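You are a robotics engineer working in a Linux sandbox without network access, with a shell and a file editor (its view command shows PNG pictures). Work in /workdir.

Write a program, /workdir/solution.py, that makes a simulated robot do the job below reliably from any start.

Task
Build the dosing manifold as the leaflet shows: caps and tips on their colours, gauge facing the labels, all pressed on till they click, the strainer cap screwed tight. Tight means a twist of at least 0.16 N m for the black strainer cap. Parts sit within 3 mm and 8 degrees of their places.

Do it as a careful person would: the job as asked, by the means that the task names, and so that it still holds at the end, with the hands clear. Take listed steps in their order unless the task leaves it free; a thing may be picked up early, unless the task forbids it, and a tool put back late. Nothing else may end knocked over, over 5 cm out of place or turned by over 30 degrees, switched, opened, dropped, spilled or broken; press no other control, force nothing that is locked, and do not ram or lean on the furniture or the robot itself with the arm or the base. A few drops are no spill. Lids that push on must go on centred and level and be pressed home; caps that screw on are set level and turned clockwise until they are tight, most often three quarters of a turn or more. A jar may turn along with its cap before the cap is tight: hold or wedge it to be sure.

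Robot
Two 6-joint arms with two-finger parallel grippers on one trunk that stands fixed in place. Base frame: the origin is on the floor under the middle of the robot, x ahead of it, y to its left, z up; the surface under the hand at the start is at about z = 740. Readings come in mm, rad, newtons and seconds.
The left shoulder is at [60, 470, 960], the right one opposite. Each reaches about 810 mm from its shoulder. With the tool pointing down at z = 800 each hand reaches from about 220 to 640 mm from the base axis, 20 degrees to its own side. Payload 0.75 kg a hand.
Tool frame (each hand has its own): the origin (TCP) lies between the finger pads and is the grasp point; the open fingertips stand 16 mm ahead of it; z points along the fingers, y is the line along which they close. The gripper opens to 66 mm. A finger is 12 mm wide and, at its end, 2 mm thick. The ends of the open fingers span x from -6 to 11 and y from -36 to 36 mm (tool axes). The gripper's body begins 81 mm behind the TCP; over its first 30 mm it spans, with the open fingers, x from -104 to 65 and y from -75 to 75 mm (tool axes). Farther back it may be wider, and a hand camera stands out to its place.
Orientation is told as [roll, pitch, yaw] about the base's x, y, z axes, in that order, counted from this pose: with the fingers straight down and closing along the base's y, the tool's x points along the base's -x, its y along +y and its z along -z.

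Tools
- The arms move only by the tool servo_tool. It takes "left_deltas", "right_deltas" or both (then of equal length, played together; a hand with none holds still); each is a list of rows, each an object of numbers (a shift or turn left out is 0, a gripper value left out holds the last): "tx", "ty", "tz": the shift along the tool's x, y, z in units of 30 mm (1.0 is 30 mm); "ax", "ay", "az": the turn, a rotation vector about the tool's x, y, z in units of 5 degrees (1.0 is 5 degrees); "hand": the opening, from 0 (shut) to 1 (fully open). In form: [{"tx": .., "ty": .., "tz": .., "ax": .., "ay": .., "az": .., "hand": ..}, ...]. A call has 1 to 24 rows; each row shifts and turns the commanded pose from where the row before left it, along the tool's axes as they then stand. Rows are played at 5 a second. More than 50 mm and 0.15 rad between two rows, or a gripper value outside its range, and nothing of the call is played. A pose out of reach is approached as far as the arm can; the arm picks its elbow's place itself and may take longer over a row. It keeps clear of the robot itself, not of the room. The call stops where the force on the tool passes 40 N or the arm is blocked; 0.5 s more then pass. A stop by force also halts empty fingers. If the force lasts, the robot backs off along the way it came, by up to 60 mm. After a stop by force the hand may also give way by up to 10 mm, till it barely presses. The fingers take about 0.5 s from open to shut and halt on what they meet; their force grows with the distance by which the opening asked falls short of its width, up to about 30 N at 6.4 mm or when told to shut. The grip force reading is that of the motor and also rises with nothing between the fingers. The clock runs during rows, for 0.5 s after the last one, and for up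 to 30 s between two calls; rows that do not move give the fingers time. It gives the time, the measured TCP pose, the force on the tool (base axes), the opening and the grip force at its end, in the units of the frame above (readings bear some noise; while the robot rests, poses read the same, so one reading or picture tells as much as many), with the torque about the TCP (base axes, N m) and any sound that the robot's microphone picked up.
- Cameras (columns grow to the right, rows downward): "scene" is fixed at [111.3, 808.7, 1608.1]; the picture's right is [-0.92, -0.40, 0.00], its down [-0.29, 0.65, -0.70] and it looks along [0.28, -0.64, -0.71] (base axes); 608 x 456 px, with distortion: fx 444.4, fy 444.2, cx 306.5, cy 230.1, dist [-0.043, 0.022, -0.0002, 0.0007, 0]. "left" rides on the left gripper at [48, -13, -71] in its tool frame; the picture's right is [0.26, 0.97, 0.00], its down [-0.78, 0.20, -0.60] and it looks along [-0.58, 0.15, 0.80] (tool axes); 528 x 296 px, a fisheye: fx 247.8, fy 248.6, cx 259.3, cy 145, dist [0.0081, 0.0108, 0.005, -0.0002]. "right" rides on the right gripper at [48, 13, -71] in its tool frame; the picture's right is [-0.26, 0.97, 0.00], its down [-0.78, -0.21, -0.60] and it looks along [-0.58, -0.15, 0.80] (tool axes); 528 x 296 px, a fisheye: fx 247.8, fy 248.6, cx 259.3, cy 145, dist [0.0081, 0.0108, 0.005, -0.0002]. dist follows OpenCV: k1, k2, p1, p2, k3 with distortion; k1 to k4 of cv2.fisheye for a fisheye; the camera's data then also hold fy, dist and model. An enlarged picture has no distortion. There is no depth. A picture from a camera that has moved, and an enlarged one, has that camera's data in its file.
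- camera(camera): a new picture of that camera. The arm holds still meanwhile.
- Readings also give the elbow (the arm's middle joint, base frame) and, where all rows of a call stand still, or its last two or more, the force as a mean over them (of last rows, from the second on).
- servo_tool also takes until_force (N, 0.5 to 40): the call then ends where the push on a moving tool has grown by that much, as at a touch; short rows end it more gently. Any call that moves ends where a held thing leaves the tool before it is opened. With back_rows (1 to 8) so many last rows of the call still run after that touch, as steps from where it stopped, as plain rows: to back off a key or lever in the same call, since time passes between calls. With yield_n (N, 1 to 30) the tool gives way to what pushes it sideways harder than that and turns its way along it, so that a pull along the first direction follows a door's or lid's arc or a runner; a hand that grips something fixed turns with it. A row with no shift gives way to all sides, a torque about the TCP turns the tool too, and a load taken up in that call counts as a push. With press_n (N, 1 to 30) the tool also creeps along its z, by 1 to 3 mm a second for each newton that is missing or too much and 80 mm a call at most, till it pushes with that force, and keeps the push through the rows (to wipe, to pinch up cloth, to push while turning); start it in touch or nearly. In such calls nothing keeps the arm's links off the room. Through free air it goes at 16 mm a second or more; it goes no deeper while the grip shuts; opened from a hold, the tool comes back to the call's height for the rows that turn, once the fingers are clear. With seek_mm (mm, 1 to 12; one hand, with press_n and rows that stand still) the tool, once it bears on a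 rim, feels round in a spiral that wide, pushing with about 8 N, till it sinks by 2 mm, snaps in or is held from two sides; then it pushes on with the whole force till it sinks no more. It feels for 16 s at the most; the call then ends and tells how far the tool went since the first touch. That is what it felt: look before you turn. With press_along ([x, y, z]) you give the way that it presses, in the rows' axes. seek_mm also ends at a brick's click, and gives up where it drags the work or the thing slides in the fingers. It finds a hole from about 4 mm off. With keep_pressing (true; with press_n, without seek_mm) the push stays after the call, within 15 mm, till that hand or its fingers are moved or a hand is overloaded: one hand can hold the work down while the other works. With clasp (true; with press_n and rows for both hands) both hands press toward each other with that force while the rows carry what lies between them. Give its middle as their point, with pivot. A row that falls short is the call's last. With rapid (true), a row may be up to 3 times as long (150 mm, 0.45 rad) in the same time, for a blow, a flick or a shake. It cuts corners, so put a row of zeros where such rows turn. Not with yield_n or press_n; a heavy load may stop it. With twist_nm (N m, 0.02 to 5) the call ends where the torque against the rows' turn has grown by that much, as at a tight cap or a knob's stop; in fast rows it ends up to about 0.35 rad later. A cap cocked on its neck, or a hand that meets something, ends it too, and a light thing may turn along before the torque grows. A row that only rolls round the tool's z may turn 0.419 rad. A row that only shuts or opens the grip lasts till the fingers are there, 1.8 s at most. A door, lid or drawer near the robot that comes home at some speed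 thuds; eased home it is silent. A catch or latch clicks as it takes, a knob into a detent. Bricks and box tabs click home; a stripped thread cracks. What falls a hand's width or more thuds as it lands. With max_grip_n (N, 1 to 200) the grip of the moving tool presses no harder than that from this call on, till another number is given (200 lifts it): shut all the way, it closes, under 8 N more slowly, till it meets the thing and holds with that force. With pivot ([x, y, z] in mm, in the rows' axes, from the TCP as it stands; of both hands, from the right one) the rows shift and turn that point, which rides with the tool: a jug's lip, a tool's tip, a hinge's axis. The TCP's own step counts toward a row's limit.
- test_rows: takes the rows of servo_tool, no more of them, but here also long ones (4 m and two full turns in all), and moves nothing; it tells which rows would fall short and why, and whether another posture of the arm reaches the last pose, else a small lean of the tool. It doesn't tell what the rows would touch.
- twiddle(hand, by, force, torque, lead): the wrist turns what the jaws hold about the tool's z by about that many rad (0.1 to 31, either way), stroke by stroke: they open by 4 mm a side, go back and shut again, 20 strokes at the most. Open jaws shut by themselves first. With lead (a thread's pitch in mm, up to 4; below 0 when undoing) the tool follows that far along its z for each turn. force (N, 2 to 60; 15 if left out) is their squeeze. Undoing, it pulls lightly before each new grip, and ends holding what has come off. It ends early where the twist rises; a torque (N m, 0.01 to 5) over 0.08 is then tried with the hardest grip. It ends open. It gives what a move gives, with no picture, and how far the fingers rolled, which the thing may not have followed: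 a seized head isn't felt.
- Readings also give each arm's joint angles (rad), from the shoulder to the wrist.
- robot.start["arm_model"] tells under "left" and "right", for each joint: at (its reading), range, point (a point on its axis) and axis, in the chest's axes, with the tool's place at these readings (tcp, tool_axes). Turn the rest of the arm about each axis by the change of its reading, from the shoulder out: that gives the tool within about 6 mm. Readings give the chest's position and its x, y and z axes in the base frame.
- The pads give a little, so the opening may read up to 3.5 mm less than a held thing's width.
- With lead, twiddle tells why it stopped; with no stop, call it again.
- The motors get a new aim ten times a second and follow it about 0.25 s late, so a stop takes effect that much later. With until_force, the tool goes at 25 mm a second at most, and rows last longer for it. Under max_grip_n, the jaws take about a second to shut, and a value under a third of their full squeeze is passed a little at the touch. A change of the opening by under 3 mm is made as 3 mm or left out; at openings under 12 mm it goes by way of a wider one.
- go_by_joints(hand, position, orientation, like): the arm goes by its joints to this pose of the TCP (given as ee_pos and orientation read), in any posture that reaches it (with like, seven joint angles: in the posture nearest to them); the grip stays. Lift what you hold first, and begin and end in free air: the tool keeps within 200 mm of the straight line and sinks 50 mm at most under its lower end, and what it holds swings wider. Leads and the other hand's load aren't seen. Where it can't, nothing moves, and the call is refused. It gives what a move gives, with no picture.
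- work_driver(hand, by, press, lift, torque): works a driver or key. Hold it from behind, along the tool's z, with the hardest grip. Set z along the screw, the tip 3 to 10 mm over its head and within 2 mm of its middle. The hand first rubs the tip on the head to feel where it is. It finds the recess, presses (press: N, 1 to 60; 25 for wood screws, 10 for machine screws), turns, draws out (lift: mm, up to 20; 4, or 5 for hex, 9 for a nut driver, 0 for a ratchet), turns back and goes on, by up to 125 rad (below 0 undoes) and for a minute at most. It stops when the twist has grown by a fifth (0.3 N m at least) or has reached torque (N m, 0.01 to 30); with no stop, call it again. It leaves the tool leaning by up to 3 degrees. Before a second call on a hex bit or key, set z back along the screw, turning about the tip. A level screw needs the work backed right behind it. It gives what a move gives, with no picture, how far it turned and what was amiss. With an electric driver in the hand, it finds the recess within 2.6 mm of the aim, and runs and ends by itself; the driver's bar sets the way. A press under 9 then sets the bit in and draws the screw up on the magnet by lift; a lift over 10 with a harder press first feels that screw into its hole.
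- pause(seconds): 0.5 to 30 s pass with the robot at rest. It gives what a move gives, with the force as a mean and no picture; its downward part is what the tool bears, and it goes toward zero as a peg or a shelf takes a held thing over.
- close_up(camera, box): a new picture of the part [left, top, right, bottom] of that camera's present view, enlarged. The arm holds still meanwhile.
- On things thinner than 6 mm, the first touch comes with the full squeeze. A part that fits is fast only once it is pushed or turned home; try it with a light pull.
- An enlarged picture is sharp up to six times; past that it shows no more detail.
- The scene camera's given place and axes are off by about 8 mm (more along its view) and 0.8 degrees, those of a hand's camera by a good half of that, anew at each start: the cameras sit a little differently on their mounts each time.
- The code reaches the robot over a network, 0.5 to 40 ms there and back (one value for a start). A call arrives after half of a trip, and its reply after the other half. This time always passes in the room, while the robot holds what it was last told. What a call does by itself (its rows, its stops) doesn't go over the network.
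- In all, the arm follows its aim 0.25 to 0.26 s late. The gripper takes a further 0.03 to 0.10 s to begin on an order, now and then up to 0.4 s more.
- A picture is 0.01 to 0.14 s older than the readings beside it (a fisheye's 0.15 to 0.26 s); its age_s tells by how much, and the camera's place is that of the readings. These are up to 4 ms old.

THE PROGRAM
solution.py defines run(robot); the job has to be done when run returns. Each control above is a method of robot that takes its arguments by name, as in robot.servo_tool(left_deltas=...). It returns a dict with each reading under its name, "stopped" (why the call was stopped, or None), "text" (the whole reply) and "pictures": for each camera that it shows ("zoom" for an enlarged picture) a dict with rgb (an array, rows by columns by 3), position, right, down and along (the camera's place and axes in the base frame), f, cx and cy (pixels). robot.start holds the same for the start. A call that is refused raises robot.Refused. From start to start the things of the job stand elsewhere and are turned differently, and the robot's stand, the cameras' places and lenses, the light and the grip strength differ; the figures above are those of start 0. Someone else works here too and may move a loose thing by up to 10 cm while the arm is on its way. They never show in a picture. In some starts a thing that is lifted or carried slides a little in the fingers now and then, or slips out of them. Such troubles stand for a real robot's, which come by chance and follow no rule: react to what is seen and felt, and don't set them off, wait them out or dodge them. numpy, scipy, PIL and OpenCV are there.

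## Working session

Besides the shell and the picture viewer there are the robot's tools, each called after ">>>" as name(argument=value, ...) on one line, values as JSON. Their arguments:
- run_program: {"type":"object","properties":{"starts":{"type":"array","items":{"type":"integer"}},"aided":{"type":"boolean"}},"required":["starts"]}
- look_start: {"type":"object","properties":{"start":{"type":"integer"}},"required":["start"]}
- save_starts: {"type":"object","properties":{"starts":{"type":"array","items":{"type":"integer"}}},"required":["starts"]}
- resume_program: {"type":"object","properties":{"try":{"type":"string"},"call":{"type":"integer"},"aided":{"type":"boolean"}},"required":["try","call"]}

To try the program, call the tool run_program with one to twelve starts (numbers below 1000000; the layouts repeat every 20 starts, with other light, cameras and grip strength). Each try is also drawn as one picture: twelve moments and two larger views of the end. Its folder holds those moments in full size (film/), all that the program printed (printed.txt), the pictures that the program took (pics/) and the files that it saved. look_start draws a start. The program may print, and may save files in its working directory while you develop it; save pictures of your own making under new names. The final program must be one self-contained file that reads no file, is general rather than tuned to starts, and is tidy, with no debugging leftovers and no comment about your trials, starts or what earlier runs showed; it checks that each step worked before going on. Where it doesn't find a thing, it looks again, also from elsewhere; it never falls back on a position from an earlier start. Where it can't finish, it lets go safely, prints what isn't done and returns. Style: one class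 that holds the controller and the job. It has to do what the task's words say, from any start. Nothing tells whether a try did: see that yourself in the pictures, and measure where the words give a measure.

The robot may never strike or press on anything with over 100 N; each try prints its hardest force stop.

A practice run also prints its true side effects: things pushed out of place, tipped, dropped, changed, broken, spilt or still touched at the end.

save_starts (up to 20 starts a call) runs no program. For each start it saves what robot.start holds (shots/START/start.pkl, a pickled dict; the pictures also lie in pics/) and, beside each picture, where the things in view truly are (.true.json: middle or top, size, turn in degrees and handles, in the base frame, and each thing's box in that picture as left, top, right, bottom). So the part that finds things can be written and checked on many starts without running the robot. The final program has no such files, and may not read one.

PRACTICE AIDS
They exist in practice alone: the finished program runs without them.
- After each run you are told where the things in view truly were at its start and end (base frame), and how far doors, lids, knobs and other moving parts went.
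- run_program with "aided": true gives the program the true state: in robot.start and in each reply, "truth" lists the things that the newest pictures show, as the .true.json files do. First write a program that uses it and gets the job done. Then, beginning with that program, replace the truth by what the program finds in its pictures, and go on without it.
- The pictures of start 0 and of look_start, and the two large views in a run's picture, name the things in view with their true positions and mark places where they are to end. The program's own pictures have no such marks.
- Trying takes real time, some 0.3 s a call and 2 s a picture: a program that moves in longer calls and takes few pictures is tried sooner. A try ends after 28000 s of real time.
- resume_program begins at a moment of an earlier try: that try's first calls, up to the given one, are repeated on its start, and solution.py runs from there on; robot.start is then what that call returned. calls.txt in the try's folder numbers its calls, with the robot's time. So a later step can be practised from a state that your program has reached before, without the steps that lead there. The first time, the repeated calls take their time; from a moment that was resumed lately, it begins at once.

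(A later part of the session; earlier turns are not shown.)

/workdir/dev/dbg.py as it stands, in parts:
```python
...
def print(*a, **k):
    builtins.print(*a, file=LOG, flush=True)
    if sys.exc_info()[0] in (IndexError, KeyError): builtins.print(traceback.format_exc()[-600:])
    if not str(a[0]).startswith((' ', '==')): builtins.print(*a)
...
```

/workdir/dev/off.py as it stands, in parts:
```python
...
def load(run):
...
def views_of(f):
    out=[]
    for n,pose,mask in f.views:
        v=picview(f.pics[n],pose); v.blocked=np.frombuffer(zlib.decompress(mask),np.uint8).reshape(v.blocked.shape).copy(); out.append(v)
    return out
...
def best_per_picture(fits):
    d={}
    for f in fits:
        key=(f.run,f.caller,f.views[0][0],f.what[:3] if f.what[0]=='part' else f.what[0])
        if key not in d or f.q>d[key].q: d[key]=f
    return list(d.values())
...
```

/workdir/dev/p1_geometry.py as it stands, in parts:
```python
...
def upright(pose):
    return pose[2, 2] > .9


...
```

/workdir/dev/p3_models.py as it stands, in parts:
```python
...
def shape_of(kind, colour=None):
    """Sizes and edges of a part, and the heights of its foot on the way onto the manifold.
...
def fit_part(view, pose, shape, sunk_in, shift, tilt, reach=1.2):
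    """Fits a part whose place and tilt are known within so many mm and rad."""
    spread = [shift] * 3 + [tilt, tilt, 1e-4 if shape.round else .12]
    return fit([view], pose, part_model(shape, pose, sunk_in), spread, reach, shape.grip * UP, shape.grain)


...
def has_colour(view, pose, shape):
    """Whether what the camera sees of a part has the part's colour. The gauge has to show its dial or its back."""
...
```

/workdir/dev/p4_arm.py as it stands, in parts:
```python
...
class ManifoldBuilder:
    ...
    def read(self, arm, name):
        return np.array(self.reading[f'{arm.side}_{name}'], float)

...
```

```bash
cd /workdir/dev; cat > h7.py <<'E'
exec(open('/workdir/dev/off.py').read())
import os
for run in sorted(glob.glob('/workdir/runs/028*')+glob.glob('/workdir/runs/035*')):
    run=os.path.basename(run); pics,fits=load(run); out=[]
    for f in best_per_picture([f for f in fits if f.caller=='see_resting' and not upright(f.pose) and f.q>.5]):
        sh=shape_of(f.what[1],f.what[2]); v=views_of(f)[0]
        q=fit_part(v,f.pose,sh,sh.holder,5,.15,2.1)[1] if sh.bands else f.q
        out.append('%s:%d %.2f%s%s'%(sh.kind[:3],f.views[0][0],f.q,'>%.2f'%q if sh.bands else '','' if has_colour(v,f.pose,sh) else ' NO'))
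    print(run,out[:34])
E
python h7.py
```

```text
028_start47 ['cap:93 0.63', 'cap:94 0.66', 'cap:95 0.67', 'cap:98 0.67', 'cap:100 0.64', 'cap:101 0.70', 'cap:102 0.69', 'cap:117 0.63', 'cap:118 0.71', 'cap:119 0.65', 'cap:145 0.62', 'cap:146 0.65', 'cap:147 0.69', 'cap:150 0.66 NO', 'cap:152 0.62 NO', 'cap:153 0.69 NO', 'cap:154 0.63 NO', 'lid:233 0.68', 'lid:234 0.60', 'lid:235 0.66', 'lid:238 0.65', 'lid:240 0.59', 'lid:241 0.63', 'lid:242 0.69']
028_start48 ['ins:52 0.57>0.42 NO', 'ins:53 0.59>0.45 NO', 'ins:59 0.61>0.44 NO', 'ins:60 0.58>0.46 NO', 'cap:126 0.64', 'cap:127 0.68', 'cap:128 0.66', 'tip:180 0.58', 'tip:181 0.56', 'tip:182 0.51', 'tip:214 0.56', 'tip:215 0.53']
028_start49 ['ins:37 0.90>0.91', 'ins:38 0.90>0.91', 'ins:39 0.89>0.91', 'tip:148 0.56', 'tip:180 0.65', 'tip:181 0.58', 'tip:182 0.55', 'tip:185 0.54', 'tip:187 0.57', 'tip:188 0.52', 'lid:233 0.68', 'lid:234 0.65', 'lid:235 0.65', 'lid:238 0.65', 'lid:240 0.55', 'lid:241 0.57', 'lid:242 0.61', 'gau:260 0.60', 'gau:265 0.59', 'gau:266 0.58', 'gau:271 0.58', 'gau:276 0.61', 'gau:289 0.60', 'gau:294 0.58', 'gau:303 0.58', 'gau:308 0.62', 'gau:309 0.54', 'gau:314 0.62', 'gau:319 0.58', 'gau:320 0.51']
028_start50 ['cap:122 0.90', 'cap:123 0.94', 'cap:124 0.95', 'cap:127 0.88', 'cap:129 0.65', 'cap:130 0.70', 'cap:131 0.76', 'cap:132 0.72', 'cap:137 0.58', 'cap:138 0.67', 'cap:139 0.67']
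028_start51 []
028_start52 ['ins:53 0.53>0.41 NO', 'cap:108 0.59', 'cap:109 0.59', 'cap:110 0.66', 'cap:126 0.83', 'cap:127 0.79', 'cap:128 0.84 NO', 'cap:131 0.93', 'cap:133 0.93', 'cap:134 0.93 NO', 'cap:135 0.85 NO', 'cap:140 0.58 NO', 'cap:141 0.61 NO', 'cap:142 0.58 NO']
035_start1057 ['ins:37 0.51>0.45 NO', 'ins:38 0.60>0.44 NO', 'ins:49 0.60>0.47 NO', 'ins:54 0.53>0.49 NO', 'ins:55 0.62>0.52 NO', 'ins:70 0.56>0.49 NO', 'cap:176 0.66', 'cap:177 0.73', 'cap:178 0.72', 'tip:258 0.86', 'tip:259 0.82', 'tip:260 0.81', 'tip:263 0.83', 'tip:265 0.88', 'tip:266 0.87', 'tip:267 0.93', 'tip:268 0.96', 'tip:269 0.97', 'tip:273 0.93', 'tip:274 0.96', 'tip:275 0.94', 'tip:276 0.98', 'tip:277 0.98', 'tip:281 0.94', 'tip:282 0.95', 'tip:283 0.96', 'tip:284 0.93', 'tip:285 0.94', 'tip:289 0.87', 'tip:290 0.94', 'tip:291 0.95', 'tip:292 0.95', 'tip:293 0.96', 'tip:297 0.93']
035_start1079 ['ins:34 0.50>0.40 NO', 'ins:35 0.50>0.39 NO', 'ins:36 0.60>0.46 NO', 'ins:50 0.52>0.45 NO', 'ins:51 0.52>0.48 NO', 'ins:73 0.54>0.45 NO', 'ins:74 0.60>0.47 NO', 'cap:93 0.58', 'cap:94 0.68', 'cap:95 0.61', 'tip:214 0.56', 'tip:215 0.54', 'lid:388 0.58', 'lid:389 0.65 NO', 'lid:390 0.64 NO']
035_start47 ['cap:92 0.62', 'cap:93 0.66', 'cap:94 0.68', 'cap:97 0.66', 'cap:99 0.63', 'cap:100 0.68', 'cap:101 0.71', 'cap:116 0.64', 'cap:117 0.68', 'cap:118 0.64', 'cap:134 0.63', 'cap:135 0.66', 'cap:136 0.69', 'cap:139 0.58 NO', 'cap:141 0.62 NO', 'cap:142 0.69 NO', 'cap:143 0.67 NO', 'lid:229 0.70', 'lid:230 0.66', 'lid:231 0.62', 'lid:232 0.66', 'lid:235 0.66', 'lid:237 0.59', 'lid:238 0.58', 'lid:239 0.70']
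035_start48 ['ins:24 0.55>0.43 NO', 'ins:40 0.52>0.39 NO', 'ins:50 0.51>0.49 NO', 'ins:51 0.52>0.47 NO', 'ins:57 0.54>0.51 NO', 'ins:58 0.56>0.45 NO', 'ins:59 0.58>0.47 NO', 'cap:121 0.63', 'cap:122 0.69', 'cap:123 0.67', 'tip:173 0.58', 'tip:174 0.56', 'tip:175 0.56', 'tip:210 0.53', 'tip:211 0.53']
035_start50 ['ins:36 0.51>0.38 NO', 'ins:37 0.56>0.43 NO', 'ins:38 0.53>0.41 NO', 'ins:51 0.54>0.50 NO', 'ins:71 0.51>0.49 NO']
035_start51 ['cap:205 0.64', 'cap:206 0.69', 'cap:207 0.67', 'tip:264 0.86', 'tip:265 0.90', 'tip:266 0.83 NO', 'tip:269 0.63', 'tip:271 0.58 NO', 'str:652 0.89>0.91', 'str:653 0.94>0.92', 'str:654 0.98>0.94', 'str:655 0.98>0.93', 'str:656 0.97>0.89', 'str:659 0.54>0.56', 'str:661 0.73>0.81', 'str:662 0.77>0.81', 'str:663 0.89>0.82', 'str:664 0.83>0.81']
```

```bash
cd /workdir/dev; ls; wc -l p*.py; cat mk.sh; grep -n "has_colour" p*.py
```

```text
an10.py
an11.py
an12.py
an3.py
an4.py
an6.py
an7.py
an8.py
an9.py
bak7
ck.py
ctl0.py
dbg.py
dims.py
dims2.py
e1.py
e2.py
e3.py
e4.py
e5.py
e6.py
e7.py
e8.py
e9.py
err.pkl
f1.py
f2.py
f3.py
fing.py
fing2.py
fp.py
g1.py
g2.py
geo.py
geo2.py
h1.py
h2.py
h3.py
h4.py
h5.py
h6.py
h7.py
inj.py
jl.py
lib0.py
mc1.py
mc2.py
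mk.sh
mod0.py
off.py
old5
p1_geometry.py
p2_vision.py
p3_models.py
p4_arm.py
p4_arm_old.py
p5_exp.py
p5_job.py
p6_run.py
pl.py
plot.py
pr.py
show.py
st.py
st2.py
summ.py
t_probe.py
t_wake.py
util.py
vis0.py
x1.py
x2.py
x3.py
x4.py
x5.py
x6.py
x7.py
   120 p1_geometry.py
   271 p2_vision.py
   331 p3_models.py
   401 p4_arm.py
   348 p4_arm_old.py
    84 p5_exp.py
   462 p5_job.py
     4 p6_run.py
    25 pl.py
    23 plot.py
     9 pr.py
  2078 total
#!/bin/sh
cd /workdir/dev; cat "$@" > ../solution.py
p3_models.py:153:def has_colour(view, pose, shape):
p3_models.py:198:        if quality > .6 and has_colour(view, pose, shape):
p4_arm.py:207:        there = quality > .5 and (upright(pose) or has_colour(view, pose, shape))
```

```bash
cd /workdir/dev; cat p1_geometry.py p2_vision.py
```

```text
"""Builds the dosing manifold with two arms, guided by models fitted to the cameras' pictures.

Lengths are in mm, poses are 4 x 4 matrices. The world frame is the base frame as the
manifold was first seen in it; each hand is tied to that frame by looking at the manifold.
"""
from contextlib import suppress
from types import SimpleNamespace as Record

import cv2
import numpy as np
from scipy.spatial.transform import Rotation


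# ---------------------------------------------------------------- poses and arm kinematics

UP = np.array([0., 0., 1.])
FINGERS_DOWN = np.diag([-1., 1., -1.])
WRIST = 199.8
ARM_LINKS = [((0, 0, 1), (0, 0, 0)), ((0, 1, 0), (60, 0, 300)), ((0, 1, 0), (0, 0, 200)),
             ((0, 0, 1), (0, 0, 100)), ((0, 1, 0), (0, 0, 0)), ((0, 0, 1), (0, 0, WRIST))]


def norm(v):
    return np.linalg.norm(v, axis=-1)


def unit(v):
    return v / np.maximum(norm(v), 1e-12)[..., None]


def turn(vector):
    return cv2.Rodrigues(np.array(vector, float))[0]


def turn_vector(rotation):
    return Rotation.from_matrix(rotation).as_rotvec()


def angle_between(a, b):
    return np.degrees(np.arccos(np.clip(unit(a) @ unit(b), -1, 1)))


def frame(position=(0, 0, 0), rotation=np.eye(3)):
    pose = np.eye(4)
    pose[:3, :3], pose[:3, 3] = rotation, position
    return pose


def inverse(pose):
    return frame(-pose[:3, :3].T @ pose[:3, 3], pose[:3, :3].T)


def moved(pose, points):
    return np.asarray(points, float) @ pose[:3, :3].T + pose[:3, 3]


def shifted(pose, shift):
    return frame(shift) @ pose


def raised(pose, height):
    return shifted(pose, height * UP)


def turned_about(point, vector):
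    rotation = turn(vector)
    return frame(point - rotation @ point, rotation)


def levelled(pose):
    return frame(pose[:3, 3], turn(np.arctan2(pose[1, 0], pose[0, 0]) * UP))


def upright(pose):
    return pose[2, 2] > .9


def between(start, end, share):
    spin = turn_vector(start[:3, :3].T @ end[:3, :3])
    return frame(start[:3, 3] + share * (end[:3, 3] - start[:3, 3]), start[:3, :3] @ turn(share * spin))


def leaning(heading, lean):
    """Tool axes with the fingers leaning from straight down toward the heading (degrees)."""
    return turn(np.radians(heading) * UP) @ turn([0, -np.radians(lean), 0]) @ FINGERS_DOWN


def forward(joints, shoulder):
    """Tool pose and Jacobian of an arm."""
    rotation, point, axes, points = np.eye(3), shoulder, [], []
    for angle, (axis, link) in zip(joints, ARM_LINKS):
        axes.append(rotation @ axis)
        points.append(point)
        rotation = rotation @ turn(angle * np.array(axis))
        point = point + rotation @ link
    return frame(point, rotation), np.c_[np.cross(axes, point - np.array(points)), axes].T


def backward(pose, shoulder):
    """Joint angles for a tool pose, with the elbow up."""
    wrist = moved(pose, [0, 0, -WRIST]) - shoulder
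    upper, span = np.hypot(60, 300), np.clip(norm(wrist), 60, 605)
    waist, slope = np.arctan2(wrist[1], wrist[0]), np.arctan2(norm(wrist[:2]), wrist[2])
    lift = slope - np.arccos((upper ** 2 + span ** 2 - 300 ** 2) / (2 * upper * span)) - np.arctan2(60, 300)
    forearm = slope + np.arccos((300 ** 2 + span ** 2 - upper ** 2) / (600 * span))
    rest = (turn(waist * UP) @ turn([0, forearm, 0])).T @ pose[:3, :3]
    return np.array([waist, lift, forearm - lift, np.arctan2(rest[1, 2], rest[0, 2]),
                     np.arccos(np.clip(rest[2, 2], -1, 1)), np.arctan2(rest[2, 1], -rest[2, 0])])


def trailing(joints):
    """By how much the commands lead the joints (rad): the part due to weight, and that due to friction."""
    sink = forward(joints, np.zeros(3))[1][2]
    elbow, wrist = sink[2] - sink[1], 300 * np.sin(joints[1] + joints[2])
    upper = elbow + .8 * wrist + .3 * (-sink[2] - wrist)
    lower = wrist + .375 * (-sink[2] - wrist)
    sag = np.array([0, -.0462 * upper, -.0256 * lower, .03 * sink[3], .03 * sink[4], 0])
    return sag / 1000, np.array([1.2, 1.8 + .0266 * abs(upper), 6.1, 1.7, 2.6, 2.1]) / 1000


# ---------------------------------------------------------------- edge models and fitting
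# An edge point is a row: place (3), tangent (3), outward direction (3), cue (3). The cue is
# the way in which log brightness and the two log colour ratios change outward; zero means any.

OPPONENT = np.array([[1, 1, 1] / np.sqrt(3), [1, -1, 0] / np.sqrt(2), [1, 1, -2] / np.sqrt(6)])
DARK, LIGHT, ANY = np.array([1., 0, 0]), np.array([-1., 0, 0]), np.zeros(3)
SIGHT = 480.  # farther off, a part is too small to be told


def opponent(rgb):
    return np.log(np.asarray(rgb, np.float32) + 15) @ OPPONENT.T.astype(np.float32)


TINT = {name: -unit(opponent(rgb) * [0, 1, 1]) for name, rgb in dict(
    red=(200, 40, 40), yellow=(225, 185, 35), blue=(35, 90, 200), green=(40, 150, 70),
    brass=(170, 120, 30), teal=(20, 110, 100)).items()}


def line(start, end, outward, cue, count):
    start, end = np.array(start, float), np.array(end, float)
    along = (np.arange(count)[:, None] + .5) / count
    return np.c_[start + along * (end - start), np.tile(np.r_[unit(end - start), outward, cue], (count, 1))]


def rim(eye, radius, height, near, far, count=40):
    """A level circle; its halves toward and away from the eye have their own cue, or None."""
    angle = (np.arange(count) + .5) * 2 * np.pi / count
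    outward = np.c_[np.cos(angle), np.sin(angle), 0 * angle]
    points = radius * outward + height * UP
    front = ((eye - points) * outward).sum(1) > 0
    cues = np.where(front[:, None], ANY if near is None else near, ANY if far is None else far)
    keep = np.where(front, near is not None, far is not None)
    return np.c_[points, -outward[:, 1], outward[:, 0], 0 * angle, outward, cues][keep]


def band(eye, radius, height, cue):
    """The near half of the border of a band round a part, with its cue toward the part's foot."""
    rows = rim(eye, radius, height, cue, None)
    rows[:, 6:9] = -UP
    return rows


def bevel(eye, r0, z0, r1, z1, cue):
    """The far outline of a bevelled top: its lower rim where the bevel shows, else its upper one."""
    def shows(rows):
        return ((eye - rows[:, :3]) * ((z1 - z0) * rows[:, 6:9] + (r0 - r1) * UP)).sum(1) > 0
    low, high = rim(eye, r0, z0, None, cue), rim(eye, r1, z1, None, cue)
    return np.vstack([low[shows(low)], high[~shows(high)]])


def wall(eye, r0, z0, r1, z1, cue, count=10):
    """The two outlines of an upright cone or cylinder."""
    cosine = (r0 + (r1 - r0) / (z1 - z0) * (eye[2] - z0)) / max(norm(eye[:2]), 1e-6)
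    rows = [np.zeros((0, 12))]
    for side in (-1, 1) if abs(cosine) < 1 else ():
        angle = np.arctan2(eye[1], eye[0]) + side * np.arccos(cosine)
        outward = np.array([np.cos(angle), np.sin(angle), 0])
        rows.append(line(r0 * outward + z0 * UP, r1 * outward + z1 * UP, outward, cue, count))
    return np.vstack(rows)


def silhouette(eye, profile, cue):
    """The outline and the creases of a turned body, given as pairs of radius and height, seen from anywhere."""
    rows = [wall(eye, *low, *high, cue) for low, high in zip(profile, profile[1:]) if high[1] - low[1] > 5]
    corners = np.array([(0, profile[0][1]), *profile, (0, profile[-1][1])])
    for corner, steps in zip(profile, zip(np.diff(corners, axis=0), np.diff(corners, axis=0)[1:])):
        ring = rim(eye, *corner, ANY, ANY)
        normals = unit(np.array([rise * ring[:, 6:9] - widening * UP for widening, rise in steps]))
        shows = ((eye - ring[:, :3]) * normals).sum(-1) > 0
        ring[:, 6:9], ring[shows.sum(0) == 1, 9:] = unit(normals.sum(0)), cue
        rows.append(ring[shows.any(0)])
    return np.vstack(rows)


def hidden(points, eye, solids):
    """Which points upright cylinders (rows of x, y, radius, bottom, top) hide from the eye."""
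    x, y, radius, bottom, top = np.array(solids, float).reshape(-1, 5).T
    ray = (eye - points)[:, :, None]
    dx, dy = points[:, :1] - x, points[:, 1:2] - y
    a = ray[:, 0] ** 2 + ray[:, 1] ** 2 + 1e-9
    b = dx * ray[:, 0] + dy * ray[:, 1]
    root = np.sqrt(np.maximum(b * b - a * (dx * dx + dy * dy - (radius - .12) ** 2), 0))
    rise = np.where(abs(ray[:, 2]) < 1e-9, 1e-9, ray[:, 2])
    low, high = (bottom + .05 - points[:, 2:]) / rise, (top - .05 - points[:, 2:]) / rise
    enter = np.maximum(np.maximum((-b - root) / a, np.minimum(low, high)), 0)
    leave = np.minimum(np.minimum((-b + root) / a, np.maximum(low, high)), 1)
    return (leave > enter).any(1)


def placed(pose, edges):
    rotation = pose[:3, :3].T
    return np.c_[moved(pose, edges[:, :3]), edges[:, 3:6] @ rotation, edges[:, 6:9] @ rotation, edges[:, 9:]]


def camera_pose(picture):
    axes = np.c_[picture['right'], picture['down'], picture['along']]
    return frame(picture['position'], Rotation.from_matrix(axes).as_matrix())


def make_view(picture, pose):
    """A picture with the world pose of its camera and a mask for what blocks the view."""
    rgb = cv2.GaussianBlur(picture['rgb'].astype(np.float32), (0, 0), .7)
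    return Record(lens=picture, pose=pose, rgb=rgb, blocked=np.zeros(rgb.shape[:2], np.uint8), blurred={})


def pixels(view, points):
    lens = view.lens
    x, y, z = np.moveaxis(moved(inverse(view.pose), points), -1, 0)
    radius = np.hypot(x, y) + 1e-12
    k = lens.get('dist')
    if lens.get('model') == 'fisheye':
        t = np.arctan2(radius, z)
        scale = t * (1 + k[0] * t ** 2 + k[1] * t ** 4 + k[2] * t ** 6 + k[3] * t ** 8) / radius
    else:
        scale = 1 / np.maximum(z, 1.)
        if k is not None:
            square = np.minimum((radius * scale) ** 2, 1.5)
            scale = scale * (1 + k[0] * square + k[1] * square ** 2)
    return np.stack([lens['f'] * x * scale + lens['cx'], lens.get('fy', lens['f']) * y * scale + lens['cy']], -1)


def blocked_by(view, *hulls):
    """The view with the convex hulls of some sets of points masked out."""
    mask = np.zeros_like(view.blocked)
    for points in hulls:
        corners = np.rint(np.clip(pixels(view, points), -9000, 9000)).astype(np.int32)
        cv2.fillConvexPoly(mask, cv2.convexHull(corners), 1)
    return Record(**{**vars(view), 'blocked': view.blocked | cv2.dilate(mask, np.ones((7, 7), np.uint8))})


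def in_sight(view, spots, margin=4):
    height, width = view.blocked.shape
    u, v = np.moveaxis(np.rint(spots).astype(int), -1, 0)
    inside = (u >= margin) & (u < width - margin) & (v >= margin) & (v < height - margin)
    return inside & (view.blocked[np.clip(v, 0, height - 1), np.clip(u, 0, width - 1)] == 0)


def outline(view, pose, model):
    """The model's edge points that the view shows, with their pixels and outward normals there."""
    edges = model(moved(inverse(pose), view.pose[:3, 3]))
    world = placed(pose, edges)
    spots = pixels(view, world[:, :3])
    tangent = pixels(view, world[:, :3] + .1 * world[:, 3:6]) - spots
    outward = pixels(view, world[:, :3] + .1 * world[:, 6:9]) - spots
    normals = unit(np.c_[tangent[:, 1], -tangent[:, 0]])
    normals *= np.where((normals * outward).sum(1) < 0, -1, 1)[:, None]
    keep = in_sight(view, spots)
    return edges[keep], spots[keep], normals[keep]


def sample(image, spots):
    rows = spots.astype(np.float32).reshape(len(spots), -1, 2)
    values = cv2.remap(image, rows, None, cv2.INTER_LINEAR, borderMode=cv2.BORDER_REPLICATE)
    return values.reshape(spots.shape[:-1] + image.shape[2:])


def edge_strength(change, cues):
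    return np.where(cues.any(-1), np.maximum((change * cues).sum(-1), 0), .7 * norm(change))


def match(view, spots, normals, cues, reach):
    """For each edge point, how far along its normal the picture's edge lies, and how clear that is."""
    offsets = np.arange(-int(2.5 * reach + 4), int(2.5 * reach + 4) + .1, .5)
    across = np.array([-1.2, 0, 1.2])[:, None] * np.c_[-normals[:, 1], normals[:, 0]][:, None, None]
    rgb = sample(view.rgb, (spots[:, None] + offsets[:, None] * normals[:, None])[:, :, None] + across).mean(2)
    logs, offsets, rows = opponent(rgb), offsets[2:-2], np.arange(len(spots))
    strength = edge_strength((logs[:, 4:] - logs[:, :-4]) / 2, cues[:, None])
    peaks = (strength >= np.roll(strength, 1, 1)) & (strength > np.roll(strength, -1, 1))
    merit = peaks * (strength / (strength + .06)) ** 2 * np.exp(-.5 * (offsets / (1.3 * reach)) ** 2)
    best = merit[:, 3:-3].argmax(1) + 3
    clarity = peaks[rows, best] * np.clip((strength[rows, best] - .012) / .04, 0, 1)
    # The logarithm draws an edge toward its dark side, so its place is taken from the plain values.
    change = rgb[:, 4:] - rgb[:, :-4]
    slope = (change * change[rows, best][:, None]).sum(-1)
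    best = best - 2 + slope[rows[:, None], best[:, None] + np.arange(-2, 3)].argmax(1)
    before, top, after = (slope[rows, best + k] for k in (-1, 0, 1))
    between = np.clip(.5 * (before - after) / np.minimum(before - 2 * top + after, -1e-9), -1, 1)
    return offsets[best] + .5 * between, clarity


def fit(views, pose, model, spread, reach, pivot=np.zeros(3), grain=.3):
    """Moves a model onto the edges in the views.

    spread gives how well the pose is known (shift in mm, then turn in rad, about the pivot, all
    in the model's axes), reach how far off its edges may be, grain how true to shape they are (mm).
    Returns the pose, the share of the edge points that were found, and their number.
    """
    prior, total = np.diag(1 / np.array(spread, float) ** 2), np.zeros(6)
    for part in (1, .6, .35, .2, .1, 0):
        matches = []
        for view in views:
            edges, spots, normals = outline(view, pose, model)
            if len(edges):
                scale = view.lens['f'] / np.median(norm(moved(pose, edges[:, :3]) - view.pose[:3, 3]))
                width = max(1.2, .4 * grain * scale, part * reach * scale)
                offsets, clarity = match(view, spots, normals, edges[:, 9:], width)
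                matches.append((view, edges[:, :3], spots + offsets[:, None] * normals, normals, clarity,
                                max(.35, grain * scale / 4, width / 3), max(1., grain * scale)))
        if sum(len(entry[1]) for entry in matches) < 8:
            return pose, 0., 0
        for _ in range(3):
            stiffness, pull, found = prior.copy(), -prior @ total, []
            for view, points, targets, normals, clarity, noise, tolerance in matches:
                world = moved(pose, points)
                spots = pixels(view, world)
                misses = ((targets - spots) * normals).sum(1)
                slopes = ((pixels(view, world + .01 * pose[:3, :3].T[:, None]) - spots) * normals).sum(-1).T / .01
                slopes = np.c_[slopes, np.cross(points - pivot, slopes)]
                weights = clarity / (1 + (misses / noise) ** 2) / (2 * noise) ** 2
                stiffness += slopes.T @ (slopes * weights[:, None])
                pull += slopes.T @ (weights * misses)
                found.append(clarity * (abs(misses) < tolerance))
            step = np.linalg.solve(stiffness, pull)
            total += step
            pose = pose @ frame(step[:3]) @ turned_about(pivot, step[3:])
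    found = np.concatenate(found)
    return pose, found.mean(), len(found)


def score_shifts(view, pose, model, shifts, blur):
    """How well the model's edges agree with the view at each of many shifts of its pose."""
    edges, _, normals = outline(Record(**{**vars(view), 'blocked': 0 * view.blocked}), pose, model)
    if len(edges) < 8:
        return np.zeros(len(shifts))
    every = max(1, len(edges) // 90)
    points, normals, cues = moved(pose, edges[::every, :3]), normals[::every], edges[::every, 9:]
    sigma = max(.8, round(2 * blur * view.lens['f'] / np.median(norm(points - view.pose[:3, 3]))) / 2)
    if sigma not in view.blurred:
        view.blurred[sigma] = cv2.GaussianBlur(opponent(view.rgb), (0, 0), sigma)
    logs, spots = view.blurred[sigma], pixels(view, points[:, None] + shifts)
    step = 1.2 * sigma * normals[:, None]
    strength = edge_strength(sample(logs, spots + step) - sample(logs, spots - step), cues[:, None])
    seen = in_sight(view, spots)
    return (seen * strength / (strength + .2)).sum(0) / np.maximum(seen.sum(0), .6 * len(points))


def grid(reach, step, axes):
    """Shifts on a square grid along two axes."""
    ticks = np.arange(-np.ceil(reach / step), np.ceil(reach / step) + .1) * step
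    return np.stack(np.meshgrid(ticks, ticks), -1).reshape(-1, 2) @ np.asarray(axes, float)


def search(view, poses, model, reach, step):
    """The best of some poses, each tried at all shifts across the line of sight."""
    best = (-1, poses[0])
    for pose in poses:
        shifts = grid(reach, step, view.pose[:3, :2].T)
        scores = score_shifts(view, pose, model, shifts, .6 * step)
        if scores.max() > best[0]:
            best = (scores.max(), shifted(pose, shifts[scores.argmax()]))
    return best[1]


def sweep(view, rest, model):
    """Score and pose of a model in each patch of the view's nearer ground, given how it rests at the origin."""
    shifts, found = grid(18, 2, np.eye(2, 3)), []
    cells = grid(SIGHT, 38, np.eye(2, 3)) + [*view.pose[:2, 3], 0]
    points = cells + rest[:3, 3]
    for cell in cells[in_sight(view, pixels(view, points), -25) & (norm(points - view.pose[:3, 3]) < SIGHT)]:
        scores = score_shifts(view, shifted(rest, cell), model, shifts, 1.1)
        found.append((scores.max(), shifted(rest, cell + shifts[scores.argmax()])))
    return found


def likeness(rgb, tint):
    """How much colours are of a tint, from 0 to 1."""
    chroma = opponent(rgb)[..., 1:]
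    along = -chroma @ tint[1:]
    return np.clip(along / .5, 0, 1) * np.clip((along / (norm(chroma) + 1e-6) - .85) / .1, 0, 1)
```

```bash
cd /workdir/dev; cat p3_models.py
```

```text
# ---------------------------------------------------------------- the kit and the hand
# A part's origin is the middle of its foot. The manifold's is the middle of its top face,
# with the labels toward -x and the water inlet toward +y.

BLOCK_HEIGHT, BOARD = 40., 10.
BLOCK_HALF_SIZE = np.array([46., 140.])
LINES = dict(red=56., yellow=0., blue=-56., green=-112.)
INLET = 112.
INLET_NUT = (0, 152, 16, -8)  # x, y, radius, top
FRONT_ROW, BACK_ROW = -23., 23.
DIAL = frame([0, 0, 48], turn([0, -np.pi / 2, 0]))
CASE_HALF_DEPTH = 8.8
UPRIGHTING = (-48, -42, -36, 48, 54, 60)  # leans of the fingers that suit a part both lying and standing
PINCH, FINGERTIP = np.array([4.3, 0, 11.]), np.array([9.8, 0, 16.])


def shape_of(kind, colour=None):
    """Sizes and edges of a part, and the heights of its foot on the way onto the manifold.

    grip: where it is pinched. clear: the top of what stands at its place. inside: below this
    it is past the rim. seat: where it is home. holder: radius and height of its stand.
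    shade: the range of its brightness against that of a picture. rims, walls and top are its edges as
    it stands; profile, cue and bore (the hole in its foot) serve for any other view, bands for all.
    misses: places where it seemed to be but could not be taken, which count against a sighting.
    """
    tint, teal, brass = TINT.get(colour, DARK), TINT['teal'], TINT['brass']
    shapes = dict(
        insert=dict(
            radius=10.5, height=33, grip=28.5, clear=20, inside=16, seat=2, holder=(12.6, 9), shade=(.45, 9),
            rims=[(8.1, .9, ANY, None), (9.95, 33, LIGHT, None), (2.97, 32.3, None, DARK)],
            walls=[(8.05, 1, 8.05, 17, ANY), (10.5, 18.2, 10.5, 32.3, ANY)], top=(10.5, 32.3, 9.95, 33, ANY),
            profile=[(8, .3), (8, 18), (10.5, 18), (10.5, 32.7)], cue=ANY, bore=3,
            solids=[(7.9, 1, 18.2), (10.5, 18.2, 32.2)]),
        cap=dict(
            radius=17, height=41, grip=25, clear=35, inside=15, seat=0, holder=None, shade=(0, 9),
            rims=[(16.5, 0, tint, None), (16.5, 38.7, ANY, None), (14.7, 41, ANY, None)],
            walls=[(16.87, 0, 16.87, 38.7, tint)], top=(16.6, 38.7, 14.7, 41, tint),
            profile=[(16.7, 0), (16.7, 38.7), (14.7, 41)], cue=tint, bore=12.7, solids=[(16.3, 0, 38.7)]),
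        tip=dict(
            radius=7.5, height=26, grip=11.5, clear=16, inside=11.5, seat=4, holder=None, shade=(0, 9),
            rims=[(7.47, 0, tint, None), (7.47, 16, LIGHT, tint), (5.42, 18, DARK, None), (2.97, 26, LIGHT, tint)],
            walls=[(7.47, 0, 7.47, 16, tint), (5.42, 18.01, 2.97, 26, ANY)], top=None,
            profile=[(7.47, 0), (7.47, 16), (5.42, 18), (2.97, 26)], cue=tint, bore=3.3,
            solids=[(7.47, 0, 16), (5.42, 16, 18), (3.8, 18, 22), (2.97, 22, 26)]),
        strainer=dict(
            radius=9.1, height=32, grip=26.5, clear=16, inside=11.5, seat=0, holder=None, shade=(.2, 1.5),
            rims=[(9.1, .5, teal, None), (9.1, 31.2, -teal, None), (8, 32, LIGHT, None)],
            walls=[(9.05, 4, 9.05, 28, ANY)], top=(9.1, 31.2, 8, 32, ANY),
            profile=[(9.1, .3), (9.1, 31.5)], cue=ANY, bore=7.5, solids=[(9.05, 0, 31.2)]),
        lid=dict(
            radius=18, height=38, grip=26, clear=32, inside=11.5, seat=0, holder=None, shade=(0, .6),
            rims=[(17.42, 0, DARK, None), (17.42, 35.8, ANY, None), (15.55, 38, ANY, None)],
            walls=[(17.6, 0, 17.6, 35.8, DARK)], top=(17.5, 35.8, 15.55, 38, ANY),
            profile=[(17.5, 0), (17.5, 35.8), (15.55, 38)], cue=DARK, bore=13.3, solids=[(17.2, 0, 35.8)]),
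        gauge=dict(
            radius=20, height=68, grip=48, clear=16, inside=11.5, seat=4, holder=(13.5, 14), shade=None,
            rims=[(8.5, 0, brass, None)], walls=[(8.5, 0, 8.5, 25, brass)], top=None,
            profile=[(8.5, 0), (8.5, 25)], cue=ANY, bore=3.3, solids=[(8.5, 0, 28)]))
    bands = dict(insert=[(8.15, 4.5, DARK), (8.15, 6.55, LIGHT), (8.15, 11.6, DARK), (8.15, 13.7, LIGHT)],
                 strainer=[(9.1, 3.9, -teal), (9.1, 14.2, teal), (9.1, 17.5, -teal), (9.1, 27.85, teal)])
    return Record(kind=kind, colour=colour, round=kind != 'gauge', male=kind in ('insert', 'strainer'),
                  grain=.5 if kind in ('cap', 'lid') else .3, lies=(90, -90) if kind == 'gauge' else (90,),
                  bands=bands.get(kind, []), misses=[], **shapes[kind])


def kit():
    """The parts in the leaflet's order, each with its place on the manifold.

    A part is loose, held, set on its fitting or home. It is fast once it has clicked or is tight.
    """
    insert = shape_of('insert')
    rows = [(f'insert for the {line} socket', insert, BACK_ROW, y) for line, y in LINES.items()]
    rows += [(f'{line} cap', shape_of('cap', line), BACK_ROW, y) for line, y in LINES.items()]
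    rows += [(f'{line} tip', shape_of('tip', line), FRONT_ROW, y) for line, y in LINES.items()]
    rows += [('strainer', shape_of('strainer'), FRONT_ROW, INLET), ('strainer cap', shape_of('lid'), FRONT_ROW, INLET),
             ('gauge', shape_of('gauge'), BACK_ROW, INLET)]
    return [Record(name=name, shape=shape, station=np.array([x, y, 0.]), state='loose', fast=False, fallen=False,
                   pose=None, quality=0., last=None) for name, shape, x, y in rows]


def middle(shape, pose):
    return moved(pose, shape.height / 2 * UP)


def resting(shape, heading=0, tilt=0):
    """A part's pose on the ground at the origin, with its top tipped toward a heading (degrees)."""
    rotation = turn(np.radians(heading) * UP) @ turn([0, np.radians(tilt), 0])
    height = abs(rotation[2]) @ [shape.radius if shape.round else CASE_HALF_DEPTH, 0, shape.height / 2]
    return frame(height * UP, rotation) @ frame(-shape.height / 2 * UP)


def ways_to_rest(shape, fallen):
    """A part stands upright. After a fall it may also lie, stand on its head or lean in its stand."""
    rests = [resting(shape, heading) for heading in ([0] if shape.round else range(0, 360, 30))]
    if fallen:
        rests += [resting(shape, heading, tilt) for heading in range(0, 360, 20) for tilt in shape.lies]
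        rests += [resting(shape, 0, 180)] * shape.round
        rests += [resting(shape, heading, 20) for heading in range(0, 360, 60) if shape.holder]
    return rests


def turned_edges(eye, rims, walls):
    return np.vstack([rim(eye, *entry) for entry in rims] + [wall(eye, *entry) for entry in walls])


def part_model(shape, pose, sunk_in=None):
    """Edges of a part in about this pose, less those hidden by a ring (radius, height) that it stands in."""
    rings = [(sunk_in[0], -5, sunk_in[1])] if sunk_in and upright(pose) else []
    solids = [(0, 0, *solid) for solid in shape.solids + rings]

    def edges(eye):
        if upright(pose) and eye[2] > shape.height + 10:
            rows = [turned_edges(eye, shape.rims, shape.walls)] + ([bevel(eye, *shape.top)] if shape.top else [])
        else:
            rows = [silhouette(eye, shape.profile, shape.cue)] + [rim(eye, shape.bore, 0, ANY, ANY)] * int(eye[2] < -10)
        rows = np.vstack(rows + [band(eye, *entry) for entry in shape.bands])
        rows = rows[~hidden(rows[:, :3], eye, solids)]
        if shape.round:
            return rows
        eye = moved(inverse(DIAL), eye)
        dial, face = LIGHT if eye[2] > 15 else None, np.sign(eye[2]) * CASE_HALF_DEPTH
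        case = turned_edges(eye, [(17.68, 9.55, dial, dial, 56), (20, face, ANY if face < 0 else None, DARK),
                                  (20, -face, DARK, None)], [(20, -8, 20, 8, DARK)])
        rows = np.vstack([placed(inverse(DIAL), rows), case])
        return placed(DIAL, rows[~hidden(rows[:, :3], eye, [(0, 0, 19.9, -8.6, 8.6)])])
    return edges


def fit_part(view, pose, shape, sunk_in, shift, tilt, reach=1.2):
    """Fits a part whose place and tilt are known within so many mm and rad."""
    spread = [shift] * 3 + [tilt, tilt, 1e-4 if shape.round else .12]
    return fit([view], pose, part_model(shape, pose, sunk_in), spread, reach, shape.grip * UP, shape.grain)


def fit_mounted(view, seat, shape):
    """The pose and quality of a part that stands on its fitting, however high over its seat."""
    model = part_model(shape, seat, (12.5, shape.clear - shape.seat + 1) if shape.male else None)
    spread = [.4, .4, 3, .02, .02, 1e-4 if shape.round else .2]
    fits = [fit([view], raised(seat, height), model, spread, 1.2, grain=shape.grain)[:2]
            for height in np.arange(0, shape.inside - shape.seat, 2.5)]
    return max(fits, key=lambda entry: entry[1] - .01 * (entry[0][2, 3] - seat[2, 3]))


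def part_hulls(shape, pose):
    """Point sets whose convex hulls cover a part."""
    angle = np.linspace(0, 2 * np.pi, 20)
    circle = np.c_[np.cos(angle), np.sin(angle), 0 * angle]
    drums = [(pose, *solid) for solid in shape.solids] + ([] if shape.round else [(pose @ DIAL, 20, -9, 9)])
    return [moved(at, np.vstack([(radius + .7) * circle + z * UP for z in (bottom - .7, top + 2)]))
            for at, radius, bottom, top in drums]


def has_colour(view, pose, shape):
    """Whether what the camera sees of a part has the part's colour. The gauge has to show its dial or its back."""
    if not shape.round:
        sight = unit(moved(inverse(pose @ DIAL), view.pose[:3, 3]))
        face = moved(pose @ DIAL, grid(8, 4, np.eye(2, 3)) + np.sign(sight[2]) * CASE_HALF_DEPTH * UP)
        pale = np.median(sample(view.rgb, pixels(view, face))) > .5 * np.percentile(view.rgb, 70)
        return abs(sight[2]) > .22 and pale == (sight[2] > 0)
    toward = unit(moved(inverse(pose), view.pose[:3, 3]) * [1, 1, 0])
    radius, bottom, top = max(shape.solids)
    points = [radius * turn(angle * UP) @ toward + z * UP for angle in (-.6, 0, .6)
              for z in np.linspace(bottom, top, 7)[2:-1]]
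    if shape.colour:
        points += [.6 * shape.solids[-1][0] * turn(angle * UP) @ toward + shape.height * UP for angle in range(6)]
    rgb = sample(view.rgb, pixels(view, moved(pose, points)))
    if shape.colour:
        return np.percentile(likeness(rgb, TINT[shape.colour]), 75) > .3
    rgb = np.median(rgb, 0)
    return norm(opponent(rgb)[1:]) < .3 and shape.shade[0] < rgb.mean() / np.percentile(view.rgb, 70) < shape.shade[1]


def best_first(found):
    return sorted(found, key=lambda entry: -entry[0])


def cheapest_first(options):
    return sorted(options, key=lambda entry: entry[0])


def distinct(found, shape):
    """Pairs of quality and pose, best first, without those that repeat a better one."""
    found = best_first(found)
    return [entry for k, entry in enumerate(found)
            if all(norm(middle(shape, entry[1]) - middle(shape, other)) > 1.6 * shape.radius for _, other in found[:k])]


def detect(view, shape, ground, fallen):
    """The parts of a shape that a view shows resting at some height, as pairs of quality and pose."""
    rests = [raised(rest, ground) for rest in ways_to_rest(shape, fallen)]
    swept = [entry for rest in rests for entry in sweep(view, rest, part_model(shape, rest, shape.holder))]
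    found = []
    for _, pose in best_first(swept)[:7 + len(rests)]:
        pose, quality, count = fit_part(view, pose, shape, shape.holder, 3, .15 if fallen else .01, 2)
        edges = part_model(shape, pose, shape.holder)(moved(inverse(pose), view.pose[:3, 3]))
        quality *= min(1, count / len(edges) / .85)
        quality -= .1 * sum(norm(middle(shape, pose) - place) < 25 for place in shape.misses)
        if quality > .6 and has_colour(view, pose, shape):
            found.append((quality, pose))
    return found


def fittings():
    """The sockets, pins and the port on the manifold: x, y, rims, walls, solids."""
    def pin(tint, radius):
        return ([(radius, 0, tint, None), (radius, 3.7, LIGHT, tint), (3.04, 4.1, DARK, None, 16),
                 (1.97, 16.1, LIGHT, ANY, 16)], [(3.04, 5, 3.04, 13, ANY, 5)], [(radius - .1, 0, 3.6), (2.95, 0, 14)])
    brass = TINT['brass']
    rows = [(BACK_ROW, INLET, *pin(brass, 9.18)),
            (FRONT_ROW, INLET, [(12.95, .75, brass, None), (12.3, 16.1, LIGHT, ANY), (9.6, 15.4, None, DARK),
                                (10.27, 16.1, DARK, None)], [(12.95, 1, 12.95, 15, brass)], [(12.9, 0, 15.2)])]
    for colour, y in LINES.items():
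        tint = TINT[colour]
        rows += [(FRONT_ROW, y, *pin(tint, 9.3)),
                 (BACK_ROW, y, [(19.5, .17, tint, tint, 56), (12.37, .17, -tint, None), (12.37, 19.3, LIGHT, None),
                                (8.55, 19.5, DARK, DARK)], [(12.37, 1, 12.37, 18, DARK - tint)], [(12.3, 0, 19.2)])]
    return rows


def manifold_model(mounted=()):
    """Edges of the manifold's fittings, less those hidden by the parts on it."""
    rows = fittings()
    solids = [(x, y, *solid) for x, y, _, _, drums in rows for solid in drums]
    for part in mounted:
        x, y, seat = *part.station[:2], part.shape.seat
        solids += [(x, y, radius + .6, seat + bottom - 1, seat + top + 2) for radius, bottom, top in part.shape.solids]
        solids += [] if part.shape.round else [(x, y, 20, seat + 28, seat + 68)]

    def edges(eye):
        points = np.vstack([placed(frame([x, y, 0]), turned_edges(eye - [x, y, 0], rims, walls))
                            for x, y, rims, walls, _ in rows])
        return points[~hidden(points[:, :3], eye, solids)]
    return edges


def spot_manifold(view, height):
    """A rough pose of the manifold from the pattern of its coloured rings, or None."""
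    ground = grid(450, 3, np.eye(2, 3)) + [*view.pose[:2, 3], height]
    size = int(np.sqrt(len(ground)))
    spots = pixels(view, ground).reshape(size, size, 2)
    rgb, seen = sample(view.rgb, spots), in_sight(view, spots)
    maps = {colour: np.sqrt(np.minimum(cv2.GaussianBlur(likeness(rgb, TINT[colour]) * seen, (0, 0), 3) / .25, 1))
            for colour in LINES}
    best = (.5, None)
    for spin in np.radians(np.arange(0, 360, 4)):
        rotation = turn(spin * UP)
        scores = np.mean([np.roll(maps[colour], np.rint(rotation @ [x, y, 0] / -3).astype(int)[1::-1], (0, 1))
                          for colour, y in LINES.items() for x in (FRONT_ROW, BACK_ROW)], 0)
        if scores.max() > best[0]:
            best = (scores.max(), frame(ground[scores.argmax()], rotation))
    return best[1]


def fit_manifold(views, pose, mounted, focus, rough):
    """The manifold's pose in some views from a guess, or None."""
    model, sight = manifold_model(mounted), unit(pose[:3, 3] - views[0].pose[:3, 3])
    if rough:
        poses = [shifted(pose, depth * sight) @ frame(rotation=turn(spin * UP))
                 for depth in (-20, 0, 20) for spin in (-.1, -.05, 0, .05, .1)]
        pose = search(views[0], poses, model, 50, 2.5)
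        pose = fit(views, pose, model, [15, 15, 15, .06, .06, .06], 5)[0]
        pose = fit(views, pose, model, [8, 8, 8, .04, .04, .04], 2.5)[0]
    best = fit(views, pose, model, [4, 4, 4, .012, .012, .012], 1.5, focus)
    if best[2] < 130 and not rough:
        # So few edges tell little of its distance and tilt: the guess has to count for more.
        held = fit(views, pose, model, [.7, .7, .7, .002, .002, .002], 1.5, focus)
        best = held if held[1] > best[1] - .12 else best
    elif best[1] < .6:
        pose = search(views[0], [shifted(pose, depth * sight) for depth in (-5, 0, 5)], model, 10, 1.2)
        best = max(best, fit(views, pose, model, [4, 4, 4, .015, .015, .015], 1.5, focus), key=lambda f: f[1])
    return best[0] if best[1] > .45 and best[2] > (130 if rough else 12) else None


def finger_model(opening):
    rows = []
    for side in (-1, 1):
        y = side * opening / 2
        rows += [line([0, y, 16], [-16.47, y + side * 4.52, -30], [-1, -3 * side, 0], DARK, 24),
                 line([9.8, y, 16], [0, y, 16], [0, -3 * side, 1], DARK, 8),
                 line([9.64, y + side * 2, 16], [19.12, y + side * 21.7, -30], [1, 0, 0], DARK, 24)[:16]]
    return lambda eye: np.vstack(rows)


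def finger_hulls(tool, opening):
    corners = np.array([[0, 0, 16], [9.8, 0, 16], [9.7, 2, 16], [-22, 6, -45], [19, 6, -45], [22, 28, -45],
                        [-22, 28, -45]]) + [0, opening / 2, 0]
    return [moved(tool, corners * [1, side, 1]) for side in (-1, 1)]


def hand_spheres(opening, camera):
    """Spheres (x, y, z, radius in the tool frame) that outline the hand."""
    rows = []
    for back in np.linspace(0, 1.8, 14):
        for x in np.linspace(-16.5 * back, 9.8 + 9.3 * back, 4):
            rows += [(x, side * (opening / 2 + y), 16 - 46 * back, 0) for side in (-1, 1)
                     for y in (4.5 * back, 2 + 19.7 * back)]
    rows += [(x, y, -91, 10) for x in np.linspace(-94, 25, 5) for y in np.linspace(-65, 65, 5)]
    return np.array(rows + [(*(camera + [7, 0, -9]), 17)])


def ways_to_hold(shape, leans, height=None, contact=PINCH):
    """Pairs of cost and of a part's pose in the tool frame, with a point of the fingers at some height on it."""
    holds = []
    for lean in leans:
        for heading in [0] if shape.round else range(-180, 180, 6):
            axes = leaning(heading, lean)
            if not shape.round:
                closing = unit(np.cross(axes[:, 2], DIAL[:3, 2]) + 1e-3 * axes[:, 1])
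                closing *= np.copysign(1, closing @ axes[:, 1])
                axes = Rotation.from_matrix(np.c_[np.cross(closing, axes[:, 2]), closing, axes[:, 2]]).as_matrix()
            if abs(axes[2, 1]) < .7:
                tool = frame((height or shape.grip) * UP - axes @ contact, axes)
                holds.append((.1 * abs(lean) + .03 * abs(heading), inverse(tool)))
    return cheapest_first(holds)


def ways_to_mount(shape):
    """The holds in which a part is put on. The strainer cap is turned with the whole length of the pads."""
    if shape.kind == 'lid':
        return ways_to_hold(shape, range(0, 10, 3), contact=np.zeros(3))
    return ways_to_hold(shape, range(15, 40, 3))


def ways_to_shift(shape, pose):
    """The holds in which a part is taken to another spot. A wide one may also be pinched near an end."""
    leans = range(12, 64, 3) if upright(pose) else range(-174, 175, 6)
    ends = (shape.height - 6, 12) if shape.kind in ('cap', 'lid') else ()
    return ways_to_hold(shape, leans) + [(cost + 10, hold) for height in ends
                                         for cost, hold in ways_to_hold(shape, leans, height)]
```

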